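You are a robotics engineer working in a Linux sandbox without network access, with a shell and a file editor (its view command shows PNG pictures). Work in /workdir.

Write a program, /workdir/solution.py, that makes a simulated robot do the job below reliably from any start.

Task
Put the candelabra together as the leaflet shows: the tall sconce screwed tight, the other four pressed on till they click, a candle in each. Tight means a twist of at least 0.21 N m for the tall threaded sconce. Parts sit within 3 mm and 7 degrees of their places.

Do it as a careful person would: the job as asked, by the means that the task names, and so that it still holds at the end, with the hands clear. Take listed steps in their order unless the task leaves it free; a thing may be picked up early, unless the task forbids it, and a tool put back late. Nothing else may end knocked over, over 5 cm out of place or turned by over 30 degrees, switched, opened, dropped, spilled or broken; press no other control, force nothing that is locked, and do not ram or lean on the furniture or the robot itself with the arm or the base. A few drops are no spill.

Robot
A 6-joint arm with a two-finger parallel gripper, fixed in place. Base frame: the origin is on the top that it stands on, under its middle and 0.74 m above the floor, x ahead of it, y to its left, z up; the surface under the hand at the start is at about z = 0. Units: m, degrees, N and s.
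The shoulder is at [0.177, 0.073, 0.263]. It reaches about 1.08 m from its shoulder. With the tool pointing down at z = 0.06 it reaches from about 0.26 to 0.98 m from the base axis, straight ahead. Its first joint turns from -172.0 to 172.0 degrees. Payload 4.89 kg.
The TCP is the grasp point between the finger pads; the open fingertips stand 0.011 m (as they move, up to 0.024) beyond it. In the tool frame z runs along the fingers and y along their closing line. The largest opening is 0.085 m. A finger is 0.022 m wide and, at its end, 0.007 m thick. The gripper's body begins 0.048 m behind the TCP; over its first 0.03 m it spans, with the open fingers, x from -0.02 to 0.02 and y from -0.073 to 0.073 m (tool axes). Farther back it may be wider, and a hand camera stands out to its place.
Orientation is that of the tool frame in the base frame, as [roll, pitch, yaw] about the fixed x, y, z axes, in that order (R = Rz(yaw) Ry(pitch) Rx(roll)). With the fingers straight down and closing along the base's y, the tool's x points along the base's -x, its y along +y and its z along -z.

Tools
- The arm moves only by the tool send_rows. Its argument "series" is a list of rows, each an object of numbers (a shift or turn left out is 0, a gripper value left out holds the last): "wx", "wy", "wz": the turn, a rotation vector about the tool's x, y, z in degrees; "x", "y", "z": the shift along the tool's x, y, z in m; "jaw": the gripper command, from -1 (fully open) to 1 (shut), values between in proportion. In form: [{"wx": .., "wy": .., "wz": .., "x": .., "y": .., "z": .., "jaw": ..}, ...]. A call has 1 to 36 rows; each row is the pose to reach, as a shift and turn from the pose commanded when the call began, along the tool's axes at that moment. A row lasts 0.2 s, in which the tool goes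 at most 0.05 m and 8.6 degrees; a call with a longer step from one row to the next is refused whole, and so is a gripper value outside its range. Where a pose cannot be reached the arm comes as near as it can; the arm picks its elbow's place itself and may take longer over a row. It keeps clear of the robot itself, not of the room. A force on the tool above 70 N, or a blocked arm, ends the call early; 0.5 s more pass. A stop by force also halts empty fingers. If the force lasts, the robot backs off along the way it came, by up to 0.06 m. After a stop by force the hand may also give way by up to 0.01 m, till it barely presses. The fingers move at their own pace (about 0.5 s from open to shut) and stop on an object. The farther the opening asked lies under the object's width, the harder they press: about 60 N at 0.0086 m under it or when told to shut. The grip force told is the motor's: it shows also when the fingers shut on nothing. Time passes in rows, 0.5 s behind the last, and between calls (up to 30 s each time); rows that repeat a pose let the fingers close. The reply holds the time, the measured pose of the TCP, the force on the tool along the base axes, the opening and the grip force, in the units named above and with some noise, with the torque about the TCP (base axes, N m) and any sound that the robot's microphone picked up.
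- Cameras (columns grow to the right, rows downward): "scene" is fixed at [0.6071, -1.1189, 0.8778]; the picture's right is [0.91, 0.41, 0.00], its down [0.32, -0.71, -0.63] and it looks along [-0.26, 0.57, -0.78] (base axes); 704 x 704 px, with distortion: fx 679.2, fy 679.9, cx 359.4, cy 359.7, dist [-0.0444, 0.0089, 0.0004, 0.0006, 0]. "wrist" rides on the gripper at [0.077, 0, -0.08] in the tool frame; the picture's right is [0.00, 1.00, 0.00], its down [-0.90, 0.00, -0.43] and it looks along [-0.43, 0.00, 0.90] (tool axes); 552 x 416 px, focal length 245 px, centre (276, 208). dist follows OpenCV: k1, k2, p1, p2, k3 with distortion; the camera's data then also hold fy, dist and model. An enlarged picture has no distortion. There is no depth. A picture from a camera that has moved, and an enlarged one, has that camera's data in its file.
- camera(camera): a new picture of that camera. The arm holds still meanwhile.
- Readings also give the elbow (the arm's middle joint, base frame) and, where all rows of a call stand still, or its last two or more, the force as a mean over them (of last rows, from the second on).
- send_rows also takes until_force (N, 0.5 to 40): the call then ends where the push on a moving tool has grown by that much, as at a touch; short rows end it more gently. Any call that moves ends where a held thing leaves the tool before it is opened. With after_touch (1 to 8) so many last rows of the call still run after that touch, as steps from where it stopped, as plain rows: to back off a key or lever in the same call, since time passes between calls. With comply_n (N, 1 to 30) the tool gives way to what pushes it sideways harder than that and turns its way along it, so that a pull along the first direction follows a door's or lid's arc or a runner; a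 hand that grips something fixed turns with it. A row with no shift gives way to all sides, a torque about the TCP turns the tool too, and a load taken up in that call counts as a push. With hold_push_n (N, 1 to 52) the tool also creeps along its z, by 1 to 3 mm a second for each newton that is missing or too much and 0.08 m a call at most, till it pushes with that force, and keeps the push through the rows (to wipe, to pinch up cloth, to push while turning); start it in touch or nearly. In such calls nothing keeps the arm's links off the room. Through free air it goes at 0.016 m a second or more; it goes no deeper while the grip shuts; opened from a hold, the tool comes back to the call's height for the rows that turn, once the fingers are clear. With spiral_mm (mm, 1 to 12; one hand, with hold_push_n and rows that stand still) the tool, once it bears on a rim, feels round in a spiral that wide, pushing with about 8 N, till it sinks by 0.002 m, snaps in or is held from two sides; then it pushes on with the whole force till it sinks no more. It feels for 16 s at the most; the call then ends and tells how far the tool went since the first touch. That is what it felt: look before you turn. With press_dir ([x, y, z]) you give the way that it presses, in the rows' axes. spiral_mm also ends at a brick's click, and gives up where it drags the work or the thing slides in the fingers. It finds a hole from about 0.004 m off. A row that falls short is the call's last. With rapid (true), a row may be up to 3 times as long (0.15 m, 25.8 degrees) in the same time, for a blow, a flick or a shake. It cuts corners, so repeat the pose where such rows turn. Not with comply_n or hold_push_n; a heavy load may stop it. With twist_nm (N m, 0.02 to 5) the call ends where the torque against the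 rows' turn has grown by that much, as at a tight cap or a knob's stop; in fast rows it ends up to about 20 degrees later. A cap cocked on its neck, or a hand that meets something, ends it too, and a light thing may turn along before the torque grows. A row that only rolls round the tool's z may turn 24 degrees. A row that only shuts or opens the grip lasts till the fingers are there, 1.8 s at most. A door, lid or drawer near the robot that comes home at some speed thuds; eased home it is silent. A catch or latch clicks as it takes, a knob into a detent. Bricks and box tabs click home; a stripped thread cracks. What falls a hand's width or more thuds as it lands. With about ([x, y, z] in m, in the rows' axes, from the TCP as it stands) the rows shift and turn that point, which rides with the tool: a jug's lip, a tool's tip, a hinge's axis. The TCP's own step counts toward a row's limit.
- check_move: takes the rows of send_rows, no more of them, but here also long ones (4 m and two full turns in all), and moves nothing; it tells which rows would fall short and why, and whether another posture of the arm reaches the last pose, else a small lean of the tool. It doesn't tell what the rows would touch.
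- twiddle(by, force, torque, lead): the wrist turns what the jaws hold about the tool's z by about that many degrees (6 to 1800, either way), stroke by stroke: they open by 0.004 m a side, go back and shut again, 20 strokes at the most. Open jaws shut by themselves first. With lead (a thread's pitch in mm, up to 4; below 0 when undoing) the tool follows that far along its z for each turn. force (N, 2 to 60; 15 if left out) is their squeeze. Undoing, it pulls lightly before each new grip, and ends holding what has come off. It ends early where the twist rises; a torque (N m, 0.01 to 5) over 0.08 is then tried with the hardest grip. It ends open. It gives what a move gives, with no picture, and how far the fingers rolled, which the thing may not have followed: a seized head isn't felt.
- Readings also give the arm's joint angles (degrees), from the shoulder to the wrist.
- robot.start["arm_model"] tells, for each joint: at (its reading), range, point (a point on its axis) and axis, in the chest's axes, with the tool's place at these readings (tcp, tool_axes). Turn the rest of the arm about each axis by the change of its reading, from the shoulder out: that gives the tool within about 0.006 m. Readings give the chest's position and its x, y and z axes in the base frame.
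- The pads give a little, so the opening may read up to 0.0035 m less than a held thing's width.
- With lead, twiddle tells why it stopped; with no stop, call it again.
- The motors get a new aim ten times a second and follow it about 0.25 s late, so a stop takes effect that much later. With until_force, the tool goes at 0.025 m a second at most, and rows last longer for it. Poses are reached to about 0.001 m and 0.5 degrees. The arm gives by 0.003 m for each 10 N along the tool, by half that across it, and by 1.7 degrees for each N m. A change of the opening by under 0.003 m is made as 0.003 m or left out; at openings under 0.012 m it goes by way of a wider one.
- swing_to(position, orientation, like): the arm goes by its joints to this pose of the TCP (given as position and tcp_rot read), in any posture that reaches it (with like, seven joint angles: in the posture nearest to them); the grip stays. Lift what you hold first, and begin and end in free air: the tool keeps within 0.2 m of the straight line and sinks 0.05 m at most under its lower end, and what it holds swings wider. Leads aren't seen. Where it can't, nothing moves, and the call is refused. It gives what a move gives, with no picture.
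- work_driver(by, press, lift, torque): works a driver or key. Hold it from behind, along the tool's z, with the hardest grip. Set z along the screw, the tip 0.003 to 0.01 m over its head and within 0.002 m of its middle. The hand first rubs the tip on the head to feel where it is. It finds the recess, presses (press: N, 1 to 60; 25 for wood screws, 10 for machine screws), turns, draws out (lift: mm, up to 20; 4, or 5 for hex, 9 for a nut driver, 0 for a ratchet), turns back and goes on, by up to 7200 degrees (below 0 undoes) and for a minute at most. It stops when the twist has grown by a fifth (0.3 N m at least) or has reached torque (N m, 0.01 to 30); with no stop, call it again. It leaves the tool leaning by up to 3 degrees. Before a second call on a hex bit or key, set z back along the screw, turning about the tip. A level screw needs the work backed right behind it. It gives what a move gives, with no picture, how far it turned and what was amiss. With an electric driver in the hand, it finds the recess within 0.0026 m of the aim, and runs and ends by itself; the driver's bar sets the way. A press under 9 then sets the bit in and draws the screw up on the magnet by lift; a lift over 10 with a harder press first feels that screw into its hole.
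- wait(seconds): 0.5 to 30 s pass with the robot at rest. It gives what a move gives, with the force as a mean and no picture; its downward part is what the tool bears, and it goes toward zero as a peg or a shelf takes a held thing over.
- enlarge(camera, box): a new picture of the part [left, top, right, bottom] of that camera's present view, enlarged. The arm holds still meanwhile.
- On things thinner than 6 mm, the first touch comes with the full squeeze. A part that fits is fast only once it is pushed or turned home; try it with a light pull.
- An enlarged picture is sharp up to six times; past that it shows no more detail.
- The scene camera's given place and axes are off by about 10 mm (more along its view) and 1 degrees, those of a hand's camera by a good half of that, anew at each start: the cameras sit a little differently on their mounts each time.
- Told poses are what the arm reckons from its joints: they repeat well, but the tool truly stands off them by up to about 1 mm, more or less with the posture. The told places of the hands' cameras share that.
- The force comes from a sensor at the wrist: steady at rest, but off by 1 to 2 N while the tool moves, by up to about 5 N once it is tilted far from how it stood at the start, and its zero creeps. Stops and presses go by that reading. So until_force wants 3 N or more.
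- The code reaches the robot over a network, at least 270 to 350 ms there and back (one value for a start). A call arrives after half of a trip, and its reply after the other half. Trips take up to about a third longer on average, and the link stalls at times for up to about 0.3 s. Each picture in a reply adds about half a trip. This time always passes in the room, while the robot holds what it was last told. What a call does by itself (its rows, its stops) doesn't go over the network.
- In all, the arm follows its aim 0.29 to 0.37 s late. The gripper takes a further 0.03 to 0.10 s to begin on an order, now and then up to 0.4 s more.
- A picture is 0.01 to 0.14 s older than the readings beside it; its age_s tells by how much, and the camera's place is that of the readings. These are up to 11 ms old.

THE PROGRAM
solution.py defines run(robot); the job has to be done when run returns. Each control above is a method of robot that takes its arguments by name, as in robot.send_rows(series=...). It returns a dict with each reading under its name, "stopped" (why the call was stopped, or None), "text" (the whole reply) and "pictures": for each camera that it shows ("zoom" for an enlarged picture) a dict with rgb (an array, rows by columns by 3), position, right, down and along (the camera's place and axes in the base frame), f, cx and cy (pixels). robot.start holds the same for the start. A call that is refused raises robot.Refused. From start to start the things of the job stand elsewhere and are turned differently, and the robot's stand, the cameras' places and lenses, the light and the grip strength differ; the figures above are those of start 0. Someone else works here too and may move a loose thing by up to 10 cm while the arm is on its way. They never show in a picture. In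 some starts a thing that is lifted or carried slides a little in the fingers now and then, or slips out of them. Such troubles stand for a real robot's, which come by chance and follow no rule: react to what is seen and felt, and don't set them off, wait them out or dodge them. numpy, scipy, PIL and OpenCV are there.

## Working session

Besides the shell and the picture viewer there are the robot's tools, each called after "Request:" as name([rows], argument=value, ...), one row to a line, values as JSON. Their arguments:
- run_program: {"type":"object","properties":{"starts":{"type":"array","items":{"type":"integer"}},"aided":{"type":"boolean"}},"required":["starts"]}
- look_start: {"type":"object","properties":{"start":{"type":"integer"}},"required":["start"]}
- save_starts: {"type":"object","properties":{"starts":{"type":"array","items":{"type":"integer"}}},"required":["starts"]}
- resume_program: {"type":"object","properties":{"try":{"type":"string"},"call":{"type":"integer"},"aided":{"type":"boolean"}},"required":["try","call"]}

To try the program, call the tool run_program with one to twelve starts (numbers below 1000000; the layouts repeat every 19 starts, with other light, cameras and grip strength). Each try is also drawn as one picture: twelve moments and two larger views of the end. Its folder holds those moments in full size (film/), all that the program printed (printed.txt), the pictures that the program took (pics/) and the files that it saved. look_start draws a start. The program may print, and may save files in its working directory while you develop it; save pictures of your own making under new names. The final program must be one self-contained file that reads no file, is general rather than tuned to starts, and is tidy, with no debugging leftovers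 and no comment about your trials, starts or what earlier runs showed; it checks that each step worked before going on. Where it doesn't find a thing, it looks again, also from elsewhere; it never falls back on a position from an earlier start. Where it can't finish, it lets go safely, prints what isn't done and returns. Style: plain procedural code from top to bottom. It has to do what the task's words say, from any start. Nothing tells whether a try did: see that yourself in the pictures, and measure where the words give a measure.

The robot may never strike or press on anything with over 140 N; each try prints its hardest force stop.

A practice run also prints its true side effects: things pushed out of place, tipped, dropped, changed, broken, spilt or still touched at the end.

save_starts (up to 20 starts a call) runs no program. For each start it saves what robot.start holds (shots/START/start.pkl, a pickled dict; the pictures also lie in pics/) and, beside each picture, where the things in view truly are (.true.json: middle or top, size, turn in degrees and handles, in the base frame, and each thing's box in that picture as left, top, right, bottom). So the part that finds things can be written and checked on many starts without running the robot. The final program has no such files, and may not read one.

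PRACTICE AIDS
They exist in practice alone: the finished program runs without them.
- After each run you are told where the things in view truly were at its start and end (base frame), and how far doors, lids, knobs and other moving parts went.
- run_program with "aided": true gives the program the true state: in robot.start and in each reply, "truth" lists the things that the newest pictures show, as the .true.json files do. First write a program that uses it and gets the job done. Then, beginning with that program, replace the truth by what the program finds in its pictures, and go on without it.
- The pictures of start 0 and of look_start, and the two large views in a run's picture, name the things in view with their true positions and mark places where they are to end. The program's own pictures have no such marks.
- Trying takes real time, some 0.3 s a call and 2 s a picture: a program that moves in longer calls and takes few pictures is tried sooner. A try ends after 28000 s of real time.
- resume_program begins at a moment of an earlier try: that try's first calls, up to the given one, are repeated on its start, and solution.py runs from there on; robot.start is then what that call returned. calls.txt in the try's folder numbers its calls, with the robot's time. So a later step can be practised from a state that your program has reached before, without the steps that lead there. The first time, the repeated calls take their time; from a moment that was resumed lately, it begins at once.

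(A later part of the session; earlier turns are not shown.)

```bash
cd /workdir && grep -l "candle slipped" runs/0[23]*/printed.txt; grep -c DROP runs/03[56]*/trace.txt; for r in 58 68; do echo == $r; awk '/checkpoint 9 /{f=1} f' runs/042_start$r/trace.txt | grep "^#\|thud\|stopped in" | cut -c1-200 | head -70; done
```

```text
runs/032_start42/printed.txt
runs/036_start18/trace.txt:0
runs/036_start37/trace.txt:0
runs/036_start50/trace.txt:0
== 58
## checkpoint 9 after call 313, 903 s, cpu 56
# 77 [319] 917s locate candle at [ 380.2 -334.7   68.1] tilt 0.1 yaw 89.7 m0.95 s0.72 1 err [0.2 0.3 0.1] ttilt 0 tyaw 90.0
# 78 [319] 917s rested candle at [ 380.2 -334.7   68.1] tilt 0.0 yaw 89.7 m0.00 s0.00 -21.9 err [0.2 0.3 0.1] ttilt 0 tyaw 90.0
# 79 [322] 922s second candle at [ 379.7 -334.7   68.1] tilt 0.1 yaw 179.7 m0.93 s0.73 [-0.4 -0.   0. ] err [-0.3  0.3  0.1] ttilt 0 tyaw 90.0
## DROP candle at [ 379.6 -335.6  102.8]
# 80 [335] 950s second drip sconce at [ 472.3 -606.2   82.6] tilt 0.1 yaw -29.6 m0.68 s0.98 [-0.6  0.4 -0.1] err [ 0.3  0.8 -0.4] ttilt 0 tyaw 41.0
# 81 [336] 950s grasp candle at [ 472.6 -605.5  213.8] tilt 0.5 yaw -179.5 m0.53 s0.60 0.53 0.52 [-0.1  0.6  0.5] err [ 0.6 -0.5 34.8] ttilt 1 tyaw 90.0
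 338  956.1 send n12 {'until_force': 4}  -> p[ 472.3 -607.1  205.4] r[179.5   0.    0.5] f[-0.1  0.9  0.3] t[-0.11, -0.02, -0.01] w16.3 g54  stopped in row 12: the force on the tool changed by as much
 339  957.4 send n10 {'until_force': 4}  -> p[ 472.3 -607.1  205.4] r[179.5   0.    0.5] f[-0.2  0.7 -0.1] t[-0.1, -0.05, -0.01] w16.3 g55  stopped in row 2: the force on the tool changed by as much a
# 82 [340] 960s lower candle at [ 472.5 -606.9  168.5] tilt 0.1 yaw -179.5 m0.00 s0.00 [ 0.6 35.4  0.1]
 341  961.8 send n3 {'until_force': 12}  -> p[ 472.5 -607.2  205.4] r[179.5   0.    0.5] f[0.4 0.8 0.2] t[-0.18, 0.0, -0.02] w16.3 g55  stopped in row 3: the force on the tool changed by as much as wa
 345  968.1 send n9 {'until_force': 4}  -> p[ 473.6 -609.8  205.4] r[179.4  -0.5   0.5] f[-2.6  4.5  7.5] t[0.19, -0.09, 0.0] w16.3 g55  stopped in row 3: the force on the tool changed by as much as w
 346  970.4 send n8 {'press_dir': [-0.01, -0.01, 1.0], 'hold_push_n': 5, 'comply_n': 2}  -> p[ 473.1 -610.6  211.9] r[177.4  -0.6   0.6] f[-1.   1.3  7.4] t[-0.17, -0.08, -0.01] w0.0 g42  stopped in r
# 83 [359] 1003s foot foot at [ 500.1 -499.7   60.2] tilt 0.0 yaw -104.6 m0.81 s0.41 [ -0.8  -1.9 -15.8] err [0.1 0.3 0.2] ttilt 0 tyaw 76.0
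# 84 [368] 1024s locate candle at [ 380.2 -274.8   68.5] tilt 0.1 yaw 90.3 m0.93 s0.73 1 err [0.2 0.2 0.5] ttilt 0 tyaw 90.0
# 85 [368] 1024s rested candle at [ 380.2 -274.8   68.5] tilt 0.0 yaw 90.3 m0.00 s0.00 -21.5 err [0.2 0.2 0.5] ttilt 0 tyaw 90.0
# 86 [371] 1028s second candle at [ 380.2 -274.9   68.5] tilt 0.1 yaw -74.7 m0.91 s0.73 [ 0.  -0.1 -0. ] err [0.2 0.1 0.5] ttilt 0 tyaw 90.0
## DROP candle at [ 464.7 -551.9  220.3]
# 87 [391] 1079s foot foot at [ 500.2 -499.5   60.3] tilt 0.0 yaw -104.6 m0.72 s0.38 [ -0.8  -1.9 -15.8] err [0.2 0.5 0.3] ttilt 0 tyaw 76.0
# 88 [400] 1101s locate candle at [ 451.  -534.3   31.3] tilt 73.9 yaw -8.3 m0.40 s0.78 10 err [  9.   12.7 -20.7] ttilt 50 tyaw 95.0
# 89 [407] 1118s locate candle at [ 433.4 -600.3   13.9] tilt 108.7 yaw 179.1 m0.50 s0.62 20 err [ 0.4 -0.3 -3.1] ttilt 99 tyaw 86.0
# 90 [414] 1137s locate candle at [ 533.9 -574.4   72.4] tilt 21.2 yaw -1.2 m0.14 s1.00 10 err [ 40.9  20.6 -60.6] ttilt 0 tyaw 100.0
# 91 [420] 1155s locate candle at [ 433.1 -600.2   18.2] tilt 99.0 yaw 140.0 m0.84 s0.92 20 err [ 0.1 -0.2  1.2] ttilt 99 tyaw 86.0
# 92 [420] 1155s rested candle at [ 433.3 -600.1   17. ] tilt 99.0 yaw 140.4 m0.00 s0.00 1.1 err [ 0.3 -0.1  0. ] ttilt 99 tyaw 86.0
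# 93 [423] 1187s second candle at [ 433.5 -600.1   17.1] tilt 98.8 yaw 177.0 m0.76 s1.00 [0.2 0.  0. ] err [ 0.5 -0.1  0.1] ttilt 99 tyaw 86.0
## DROP candle at [ 280.7 -700.7  145.1]
 430 1205.3 send n1  jaw0.23 -> p[ 278.2 -697.   168.5] r[-177.7    5.9  134.7] f[-0.4  0.7 -1. ] t[-0.04, -0.07, -0.03] w32.3 g0 thud 
# 94 [444] 1240s foot foot at [ 509.  -485.    60.4] tilt 0.0 yaw -98.4 m0.85 s0.43 [ -0.8  -1.9 -15.8] err [-0.   1.   0.4] ttilt 0 tyaw 82.0
# 95 [453] 1264s locate candle at [ 315.1 -304.6   68.4] tilt 0.0 yaw 89.7 m0.88 s0.73 1 err [0.1 0.4 0.4] ttilt 0 tyaw 90.0
# 96 [453] 1264s rested candle at [ 315.1 -304.6   68.4] tilt 0.0 yaw 89.7 m0.00 s0.00 -21.6 err [0.1 0.4 0.4] ttilt 0 tyaw 90.0
# 97 [456] 1268s second candle at [ 314.9 -304.8   68.4] tilt 0.0 yaw -165.3 m0.92 s0.73 [-0.2 -0.2 -0. ] err [-0.1  0.2  0.4] ttilt 0 tyaw 90.0
# 98 [466] 1291s second drip sconce at [ 497.8 -598.    82.5] tilt 0.1 yaw -23.0 m0.67 s0.93 [ 4.5 -3.7  0. ] err [-0.2 -0.  -0.5] ttilt 0 tyaw 50.0
# 99 [467] 1291s grasp candle at [ 492.8 -593.4  210.5] tilt 7.9 yaw -83.0 m0.80 s0.97 0.64 0.80 [-0.2  1.2 -2.9] err [-0.2 -0.4 -0.5] ttilt 7 tyaw 179.0
 471 1298.9 send n12 {'until_force': 4}  -> p[ 496.7 -593.3  244.7] r[179.8   7.6  97.5] f[-3.4  3.8 -1.5] t[0.06, 0.07, -0.02] w20.9 g54  stopped in row 5: the force on the tool changed by as much as
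 472 1300.3 send n18 {'until_force': 4}  -> p[ 496.5 -592.9  243.6] r[179.8   7.5  97.4] f[-2.   3.4 -2.3] t[0.01, 0.18, -0.02] w20.9 g55  stopped in row 2: the force on the tool changed by as much as
# 100 [473] 1303s lower candle at [ 496.2 -596.6  195.6] tilt 0.6 yaw -82.8 m0.00 s0.00 [ 1.8 62.6  0.6]
 474 1305.3 send n16 {'until_force': 4}  -> p[ 495.  -590.4  215.8] r[179.3   7.4  97.5] f[-3.1  4.7 -0.9] t[0.08, 0.07, -0.01] w20.9 g54  stopped in row 7: the force on the tool changed by as much as
# 101 [475] 1308s lower candle at [ 495.6 -593.4  169.2] tilt 0.8 yaw -82.8 m0.00 s0.00 [ 5.  36.2  0.8]
 476 1309.3 send n10 {'until_force': 4}  -> p[ 493.9 -588.9  208.7] r[178.6   7.9  97.3] f[-2.9  3.1  1. ] t[0.01, -0.08, 0.03] w20.9 g54  stopped in row 3: the force on the tool changed by as much as
# 102 [477] 1312s lower candle at [ 495.  -592.5  166.9] tilt 1.4 yaw -83.0 m0.00 s0.00 [ 5.5 34.   1.4]
 478 1313.6 send n3 {'until_force': 12}  -> p[ 493.4 -587.7  206.5] r[178.3   8.4  97.1] f[-1.9  2.5  0.7] t[-0.16, -0.24, 0.01] w20.9 g54  stopped in row 3: the force on the tool changed by as much a
 482 1319.8 send n7 {'until_force': 4}  -> p[ 499.  -589.8  194.2] r[179.8   7.4  97.4] f[-2.1  8.3  1.8] t[-0.13, -0.11, 0.01] w20.9 g55  stopped in row 3: the force on the tool changed by as much as
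# 103 [483] 1322s lower candle at [ 498.9 -592.6  153.6] tilt 0.7 yaw -83.0 m0.00 s0.00 [ 4.9 20.7  0.8]
 488 1330.0 send n7 {'until_force': 4}  -> p[ 495.6 -593.   198.5] r[179.6   7.3  97.5] f[-1.2  8.4  0.8] t[-0.18, -0.2, 0.04] w20.9 g55  stopped in row 2: the force on the tool changed by as much as 
# 104 [489] 1332s lower candle at [ 496.1 -594.7  152.8] tilt 0.6 yaw -82.6 m0.00 s0.00 [ 4.3 19.9  0.5]
 490 1334.0 send n6 {'until_force': 4}  -> p[ 495.3 -589.8  191.1] r[179.7   7.1  97.5] f[-0.4  3.8 -2.8] t[-0.2, -0.08, 0.0] w20.9 g54  stopped in row 3: the force on the tool changed by as much as w
# 105 [491] 1337s lower candle at [ 496.4 -592.9  143.1] tilt 0.9 yaw -82.5 m0.00 s0.00 [ 6.2 10.1  0.8]
 492 1338.4 send n4 {'until_force': 4}  -> p[ 495.2 -587.6  173.2] r[179.7   6.9  97.6] f[-0.4  3.4  0.8] t[-0.28, -0.08, -0.02] w20.9 g55  stopped in row 4: the force on the tool changed by as much a
# 106 [493] 1341s lower candle at [ 495.7 -591.7  132.8] tilt 1.2 yaw -82.5 m0.00 s0.00 [ 7.8 -0.2  1.1]
# 107 [496] 1347s second candle at [ 496.5 -590.7  133.2] tilt 0.3 yaw -82.5 m0.14 s0.94 [ 0.9 -0.1  0.2] err [-7.5 13.3  0.2] ttilt 0 tyaw 106.0
# 108 [496] 1347s seated candle at [ 496.5 -590.7  133.2] tilt 0.3 yaw -82.5 m0.00 s0.00 [7.4 0.2 0.3]
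# 109 [500] 1356s locate candle at [ 503.  -594.4  134.1] tilt 14.0 yaw -82.7 m0.62 s0.99 20 err [-1.   9.6  1.1] ttilt 0 tyaw 106.0
# 110 [500] 1356s rested candle at [ 503.  -594.4  134.1] tilt 14.0 yaw -82.7 m0.00 s0.00 78.4 err [-1.   9.6  1.1] ttilt 0 tyaw 106.0
# 111 [515] 1398s foot foot at [ 508.3 -493.8   60.3] tilt 0.0 yaw -92.2 m0.81 s0.38 [ -0.8  -1.9 -15.8] err [0.3 0.2 0.3] ttilt 0 tyaw 88.0
# 112 [521] 1412s locate candle at [ 502.  -594.6  134.1] tilt 13.3 yaw -81.9 m0.44 s0.97 10 err [-2.   9.4  1.1] ttilt 0 tyaw 106.0
# 113 [527] 1427s locate candle at [ 479.2 -553.6   28.3] tilt 107.2 yaw -73.0 m0.30 s0.83 10 err [  5.2 -15.6 -71.7] ttilt 60 tyaw 178.0
# 114 [535] 1445s locate candle at [ 519.8 -641.7   64.8] tilt 5.3 yaw -0.3 m0.13 s1.00 10 err [  2.8 -30.7 -68.2] ttilt 0 tyaw 114.0
# 115 [541] 1461s locate candle at [ 380.  -215.    68.4] tilt 0.2 yaw 90.2 m0.92 s0.72 1 err [ 0.  -0.   0.4] ttilt 0 tyaw 90.0
# 116 [541] 1461s rested candle at [ 380.  -215.    68.4] tilt 0.0 yaw 90.2 m0.00 s0.00 -21.6 err [ 0.  -0.   0.4] ttilt 0 tyaw 90.0
# 117 [544] 1466s second candle at [ 380.  -215.1   68.4] tilt 0.0 yaw -104.8 m0.93 s0.74 [-0.1 -0.1  0. ] err [-0.  -0.1  0.4] ttilt 0 tyaw 90.0
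# 118 [553] 1487s second drip sconce at [ 509.4 -607.    82.4] tilt 0.1 yaw -16.8 m0.24 s0.98 [ 0.1  0.5 -0. ] err [-7.6  4.  -0.6] ttilt 0 tyaw 60.0
# 119 [559] 1501s grasp candle at [ 351.6 -518.2  378.3] tilt 5.0 yaw 180.0 m0.89 s0.99 0.61 0.89 [-0.5  0.1 -4. ] err [-1.4 -0.2 -0.7] ttilt 4 tyaw 9.0
 563 1513.3 send n10 {'until_force': 4}  -> p[ 543.5 -238.4   95.8] r[179.6   5.2  29.9] f[-0.7  0.9  0. ] t[-0.14, -0.14, 0.0] w20.9 g55  stopped in row 10: the force on the tool changed by as much a
# 120 [577] 1548s foot foot at [ 507.9 -500.5   60.3] tilt 0.0 yaw -85.4 m0.85 s0.42 [ -0.8  -1.9 -15.8] err [-0.1  0.5  0.3] ttilt 0 tyaw 95.0
# 121 [584] 1566s locate candle at [ 291.7 -518.4   20.2] tilt 89.6 yaw 164.3 m0.84 s1.00 2 err [-0.3  0.6  0.2] ttilt 90 tyaw -8.0
# 122 [584] 1566s rested candle at [ 291.7 -518.4   19.8] tilt 89.6 yaw 164.3 m0.00 s0.00 0.4 err [-0.3  0.6 -0.2] ttilt 90 tyaw -8.0
# 123 [587] 1572s second candle at [ 291.6 -518.2   19.8] tilt 89.8 yaw -97.7 m0.83 s1.00 [-0.1  0.2  0. ] err [-0.4  0.8 -0.2] ttilt 90 tyaw -8.0
 593 1593.2 send n11 {'until_force': 4}  -> p[ 273.6 -487.   100.6] r[-179.9  -60.4 -135.1] f[-3.5  0.7  4. ] t[0.08, -0.42, 0.22] w20.9 g55  stopped in row 10: the force on the tool changed by as muc
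# 124 [602] 1615s locate candle at [ 260.1 -500.9   64.1] tilt 0.1 yaw 0.4 m0.89 s1.00 2 err [0.1 0.1 0.1] ttilt 0 tyaw 159.0
# 125 [602] 1615s rested candle at [ 260.1 -500.9   64. ] tilt 0.0 yaw 0.5 m0.00 s0.00 0.1 err [0.1 0.1 0. ] ttilt 0 tyaw 159.0
== 68
## checkpoint 9 after call 322, 896 s, cpu 54
# 78 [326] 906s locate candle at [ 280.3 -334.9   68.1] tilt 0.2 yaw 90.3 m0.92 s0.72 1 err [0.3 0.1 0.1] ttilt 0 tyaw 90.0
# 79 [326] 906s rested candle at [ 280.3 -334.9   68.1] tilt 0.0 yaw 90.3 m0.00 s0.00 -21.9 err [0.3 0.1 0.1] ttilt 0 tyaw 90.0
# 80 [330] 912s second candle at [ 279.9 -334.8   68.1] tilt 0.0 yaw -179.7 m0.91 s0.74 [-0.4  0.1  0. ] err [-0.1  0.2  0.1] ttilt 0 tyaw 90.0
## DROP candle at [ 289.5 -443.3  183.3]
 336  927.6 send n1  jaw0.23 -> p[ 289.7 -443.1  220.9] r[179.8  -0.1   0.4] f[-0.5  0.1 -0.2] t[-0.03, -0.1, -0.02] w33.3 g0 thud 
# 81 [349] 962s foot foot at [ 400.3 -539.5   60.2] tilt 0.0 yaw -179.5 m0.78 s0.33 [3.5 6.4 2.8] err [0.3 0.5 0.2] ttilt 0 tyaw 0.0
# 82 [357] 982s locate candle at [ 289.6 -443.3   64. ] tilt 0.1 yaw 0.0 m0.88 s1.00 2 err [ 0.6 -0.3  0. ] ttilt 0 tyaw 89.0
# 83 [357] 982s rested candle at [ 289.6 -443.3   64. ] tilt 0.0 yaw 0.0 m0.00 s0.00 0.0 err [ 0.6 -0.3  0. ] ttilt 0 tyaw 89.0
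# 84 [360] 986s second candle at [ 289.7 -443.4   64. ] tilt 0.1 yaw 37.1 m0.88 s1.00 [ 0.1 -0.   0. ] err [ 0.7 -0.4  0. ] ttilt 0 tyaw 89.0
## DROP candle at [ 291.2 -492.   173.3]
 365 1000.2 send n1  jaw0.23 -> p[ 291.1 -491.9  211. ] r[-179.9   -0.1 -146. ] f[-0.2  0.1 -0.3] t[0.02, 0.0, 0.0] w33.3 g0 thud 
# 85 [378] 1031s foot foot at [ 400.1 -539.4   60.3] tilt 0.0 yaw -179.5 m0.78 s0.36 [3.5 6.4 2.8] err [0.1 0.6 0.3] ttilt 0 tyaw 0.0
# 86 [385] 1045s locate candle at [ 291.  -492.1   63.5] tilt 0.2 yaw 0.2 m0.87 s1.00 2 err [-0.  -0.1 -0.5] ttilt 0 tyaw 79.0
# 87 [385] 1045s rested candle at [ 291.1 -492.    64. ] tilt 0.0 yaw 0.3 m0.00 s0.00 -0.5 err [ 0.1 -0.  -0. ] ttilt 0 tyaw 79.0
# 88 [388] 1051s second candle at [ 291.1 -491.7   64. ] tilt 0.1 yaw 132.6 m0.86 s1.00 [0.  0.3 0. ] err [0.1 0.3 0. ] ttilt 0 tyaw 79.0
## DROP candle at [ 290.5 -492.    95.9]
# 89 [397] 1071s second drip sconce at [ 290.1 -539.2   82.7] tilt 0.0 yaw -14.5 m0.71 s0.92 [-0.3  0.9 -0.1] err [ 0.1  0.8 -0.3] ttilt 0 tyaw 93.0
# 90 [398] 1071s grasp candle at [ 290.  -539.6  215.1] tilt 0.2 yaw 135.5 m0.58 s0.63 0.58 0.54 [0.1 0.2 0.9] err [-0.   0.4 32.1] ttilt 0 tyaw 83.0
 400 1077.2 send n12 {'until_force': 4}  -> p[ 290.4 -539.7  202.7] r[-179.9   -0.1  -44.5] f[ 0.3 -0.4  1.1] t[0.06, -0.03, 0.01] w18.0 g65  stopped in row 12: the force on the tool changed by as muc
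 401 1078.5 send n9 {'until_force': 4}  -> p[ 290.4 -539.9  202.7] r[-179.9   -0.1  -44.5] f[ 0.1 -0.4  1.3] t[0.05, -0.09, 0.01] w18.0 g64  stopped in row 2: the force on the tool changed by as much 
# 91 [402] 1081s lower candle at [ 290.5 -539.8  165.6] tilt 0.2 yaw 135.5 m0.00 s0.00 [ 0.8 32.4  0.2]
 403 1082.6 send n2 {'until_force': 12}  -> p[ 290.8 -540.7  203. ] r[-179.8   -0.1  -44.5] f[-0.3 -0.1  1.8] t[0.05, -0.12, 0.01] w18.0 g65  stopped in row 2: the force on the tool changed by as much
 407 1088.5 send n9 {'until_force': 4}  -> p[ 290.6 -540.4  202.9] r[179.9  -0.5 -44.4] f[-0.3  0.6  4.4] t[0.0, -0.08, 0.03] w18.0 g64  stopped in row 2: the force on the tool changed by as much as w
# 92 [408] 1091s lower candle at [ 290.7 -540.3  165.8] tilt 0.6 yaw 135.6 m0.00 s0.00 [ 1.9 32.6  0.7]
 409 1092.6 send n2 {'until_force': 12}  -> p[ 290.5 -540.4  202.9] r[179.9  -0.5 -44.4] f[ 0.3 -0.3  2.5] t[0.07, -0.03, 0.01] w18.0 g65  stopped in row 2: the force on the tool changed by as much as
 413 1098.6 send n9 {'until_force': 4}  -> p[ 289.5 -541.3  202.8] r[-179.8   -0.3  -44.4] f[ 0.6 -0.3  6.6] t[0.03, 0.0, 0.01] w18.0 g65  stopped in row 2: the force on the tool changed by as much as
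# 93 [414] 1101s lower candle at [ 289.  -540.2  165.8] tilt 0.4 yaw 135.6 m0.00 s0.00 [ 1.4 32.6  0.4]
 415 1102.8 send n2 {'until_force': 12}  -> p[ 289.4 -540.8  202.9] r[-179.9   -0.3  -44.4] f[ 0.  -0.8  3.9] t[0.11, -0.07, -0.01] w18.0 g65  stopped in row 2: the force on the tool changed by as muc
 419 1108.7 send n9 {'until_force': 4}  -> p[ 290.6 -541.   202.8] r[179.9  -0.1 -44.4] f[-0.3  0.9  7.3] t[0.03, -0.04, -0.01] w17.7 g64  stopped in row 2: the force on the tool changed by as much as
# 94 [420] 1111s lower candle at [ 290.4 -539.1  166. ] tilt 0.4 yaw 135.6 m0.00 s0.00 [ 0.5 32.8  0.5]
 421 1112.9 send n2 {'until_force': 12}  -> p[ 290.5 -539.7  203.1] r[179.9  -0.2 -44.4] f[-0.2 -0.6  4.7] t[0.03, -0.08, 0.0] w17.7 g64  stopped in row 2: the force on the tool changed by as much as 
 425 1118.8 send n9 {'until_force': 4}  -> p[ 290.  -540.2  203.1] r[180.   -0.7 -44.9] f[0.  0.6 8. ] t[0.13, -0.1, 0.0] w17.7 g65  stopped in row 2: the force on the tool changed by as much as was a
# 95 [426] 1121s lower candle at [ 290.3 -540.   166.1] tilt 0.8 yaw 135.1 m0.00 s0.00 [ 1.6 32.9  0.9]
 427 1122.9 send n2 {'until_force': 12}  -> p[ 290.2 -540.2  203.2] r[179.9  -0.7 -44.9] f[-0.4  0.1  5.6] t[0.04, -0.11, 0.0] w17.7 g65  stopped in row 2: the force on the tool changed by as much as 
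 431 1128.9 send n9 {'until_force': 4}  -> p[ 291.6 -541.3  203.3] r[179.7  -0.3 -44.4] f[0.1 0.9 8.3] t[0.11, -0.02, 0.01] w17.7 g65  stopped in row 2: the force on the tool changed by as much as was
# 96 [432] 1131s lower candle at [ 291.4 -541.2  166.2] tilt 0.4 yaw 135.6 m0.00 s0.00 [ 2.8 33.   0.5]
 433 1132.9 send n2 {'until_force': 12}  -> p[ 291.4 -541.3  203.3] r[179.7  -0.4 -44.4] f[0.3 0.3 5.4] t[0.01, -0.1, 0.01] w17.7 g65  stopped in row 2: the force on the tool changed by as much as was
 437 1139.0 send n9 {'until_force': 4}  -> p[ 289.1 -541.2  203.3] r[-179.8   -0.4  -44.2] f[0.9 1.2 9.4] t[0.14, -0.07, -0.03] w17.7 g65  stopped in row 2: the force on the tool changed by as much as
# 97 [438] 1142s lower candle at [ 289.6 -540.7  166.2] tilt 0.5 yaw 135.8 m0.00 s0.00 [ 1.9 33.   0.5]
 439 1143.0 send n2 {'until_force': 12}  -> p[ 289.5 -541.5  203.1] r[180.   -0.4 -44.2] f[0.7 0.5 6. ] t[0.03, 0.01, -0.01] w17.7 g65  stopped in row 2: the force on the tool changed by as much as wa
 443 1149.0 send n9 {'until_force': 4}  -> p[ 289.7 -540.   203.3] r[179.6  -0.5 -44.7] f[0.7 0.2 8.7] t[0.12, 0.0, 0.0] w17.7 g65  stopped in row 2: the force on the tool changed by as much as was as
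# 98 [444] 1152s lower candle at [ 289.6 -540.1  166.3] tilt 0.7 yaw 135.3 m0.00 s0.00 [ 1.6 33.1  0.8]
 445 1153.1 send n2 {'until_force': 12}  -> p[ 289.8 -540.2  203.4] r[179.6  -0.6 -44.7] f[0.2 0.4 6.2] t[0.05, -0.05, 0.0] w17.7 g65  stopped in row 2: the force on the tool changed by as much as was
 449 1159.1 send n9 {'until_force': 4}  -> p[ 290.9 -542.9  203.2] r[180.   -0.3 -44.7] f[0.3 1.4 8.6] t[0.16, -0.01, 0.0] w17.7 g64  stopped in row 2: the force on the tool changed by as much as was 
# 99 [450] 1162s lower candle at [ 291.1 -542.7  166.1] tilt 0.5 yaw 135.3 m0.00 s0.00 [ 4.1 32.9  0.5]
 451 1163.2 send n2 {'until_force': 12}  -> p[ 291.  -542.8  203.6] r[179.9  -0.4 -44.7] f[0.1 0.4 6. ] t[0.04, -0.08, 0.0] w17.7 g65  stopped in row 2: the force on the tool changed by as much as was
# 100 [458] 1174s grasp candle at [ 335.4 -578.1  364. ] tilt 0.3 yaw 140.1 m0.52 s0.62 0.52 0.60 [-0.3 -0.5 -0.1] err [-1.6  0.9 33. ] ttilt 2 tyaw 89.0
 460 1180.3 send n10 {'until_force': 4}  -> p[ 180.3 -660.   134.5] r[-179.7   -0.2  -59.8] f[ 0.  -0.5  0.5] t[-0.03, -0.03, 0.01] w17.7 g65  stopped in row 2: the force on the tool changed by as muc
# 101 [464] 1187s grasp candle at [ 209.4 -713.7  363.8] tilt 0.0 yaw 119.8 m0.60 s0.61 0.60 0.54 [ 0.  -0.   0.1] err [-0.6  1.3 33.8] ttilt 1 tyaw 69.0
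 467 1195.3 send n11 {'until_force': 4}  -> p[ 141.1 -559.8  134.6] r[-179.6    0.5  -60.2] f[ 0.1 -0.6 -0.1] t[0.01, -0.04, -0.01] w17.1 g65  stopped in row 2: the force on the tool changed by as muc
# 102 [472] 1204s grasp candle at [ 170.1 -613.   364.2] tilt 0.2 yaw 119.8 m0.56 s0.60 0.56 0.58 [0.1 0.1 0.4] err [-0.9  1.  33.2] ttilt 1 tyaw 69.0
 477 1215.0 send n11 {'until_force': 4}  -> p[ 140.  -720.4  134.7] r[-180.     0.2   15.2] f[ 0.  -1.1  0.5] t[0.01, -0.02, 0.0] w17.1 g64  stopped in row 2: the force on the tool changed by as much 
# 103 [481] 1222s grasp candle at [ 197.9 -701.7  363.4] tilt 0.6 yaw -160.5 m0.55 s0.60 0.55 0.54 [-0.   0.2 -1.1] err [-0.1 -0.7 33.4] ttilt 1 tyaw 149.0
 485 1232.6 send n10 {'until_force': 4}  -> p[ 140.7 -480.4  134.8] r[-179.8    0.     0.2] f[-0.1  0.   0. ] t[0.01, -0.08, -0.01] w17.1 g65  stopped in row 2: the force on the tool changed by as muc
# 104 [490] 1241s grasp candle at [ 203.2 -480.7  362.3] tilt 0.2 yaw 179.8 m0.55 s0.62 0.55 0.54 [-0.   0.1 -0.6] err [ 0.2  0.3 32.3] ttilt 0 tyaw 129.0
 493 1248.9 send n11 {'until_force': 4}  -> p[ 460.6 -300.5  125.9] r[-179.7    0.4   30. ] f[-0.2  0.1  0.4] t[0.02, -0.13, -0.01] w17.1 g65  stopped in row 2: the force on the tool changed by as muc
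# 105 [497] 1256s grasp candle at [ 507.  -261.2  363.2] tilt 0.2 yaw -140.1 m0.53 s0.62 0.53 0.45 [-0.1 -0.2 -0. ] err [-0.  -0.2 33.2] ttilt 0 tyaw 169.0
 500 1263.5 send n11 {'until_force': 4}  -> p[ 460.4 -280.1  126.1] r[-179.7    0.2   29.8] f[-0.4 -0.2  0.8] t[0.04, -0.09, -0.02] w17.1 g65  stopped in row 2: the force on the tool changed by as muc
```

```bash
cd /workdir && ls src tmp runs 2>/dev/null | head -150 && wc -l src/*.py && cat tmp/mk.sh
```

```text
runs:
002_start1
003_start9
004_start9
005_start9
006_start9
007_start9
008_start9
009_start9
010_start9
011_start9
012_start9
013_start9
014_start9
015_start9
016_start9
017_start9
018_start9
019_start13
019_start15
020_start0
020_start1
020_start2
020_start3
020_start4
020_start5
020_start6
020_start7
020_start8
021_start1
021_start10
021_start11
021_start12
021_start14
021_start16
021_start17
021_start18
021_start7
021_start9
022_start8
023_start4
024_start13
025_start16
026_start16
027_start0
028_start16
029_start13
029_start7
030_start34
031_start19
031_start20
031_start21
031_start22
031_start23
031_start24
031_start25
031_start27
031_start28
031_start29
031_start30
032_start42
033_start38
033_start43
033_start47
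033_start50
035_start18
036_start18
036_start37
036_start50
037_start20
037_start21
037_start22
037_start37
037_start43
037_start50
038_start22
039_start22
040_start22
041_start31
041_start41
041_start44
041_start46
041_start48
041_start49
041_start51
041_start52
041_start53
041_start55
042_start57
042_start58
042_start59
042_start60
042_start61
042_start63
042_start64
042_start65
042_start66
042_start67
042_start68
042_start69

src:
a_geometry.py
b_arm.py
c_vision.py
d_measure.py
e_find.py
f_survey.py
g_plan.py
h_steps.py
z_dev.py

tmp:
a.txt
b.txt
b1.py
chart0.pkl
chart1.pkl
chart10.pkl
chart11.pkl
chart12.pkl
chart13.pkl
chart14.pkl
chart15.pkl
chart16.pkl
chart17.pkl
chart18.pkl
chart2.pkl
chart3.pkl
chart4.pkl
chart5.pkl
chart6.pkl
chart7.pkl
chart8.pkl
chart9.pkl
cols.pkl
core0.py
dev.py
e1.py
e10.py
e11.py
e12.py
e13.py
e14.py
e15.py
e16.py
e2.py
e2h.py
e3.py
e4.py
  215 src/a_geometry.py
  308 src/b_arm.py
   75 src/c_vision.py
   98 src/d_measure.py
  145 src/e_find.py
  218 src/f_survey.py
  169 src/g_plan.py
  343 src/h_steps.py
  175 src/z_dev.py
 1746 total
cd /workdir; cat src/[a-z]_*.py > tmp/lib.py; cp tmp/lib.py solution.py
if [ -n "$1" ]; then python3 -c "
import sys; print('RESUME =', repr(open(sys.argv[1],'rb').read()))" $1 >> solution.py; fi
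```

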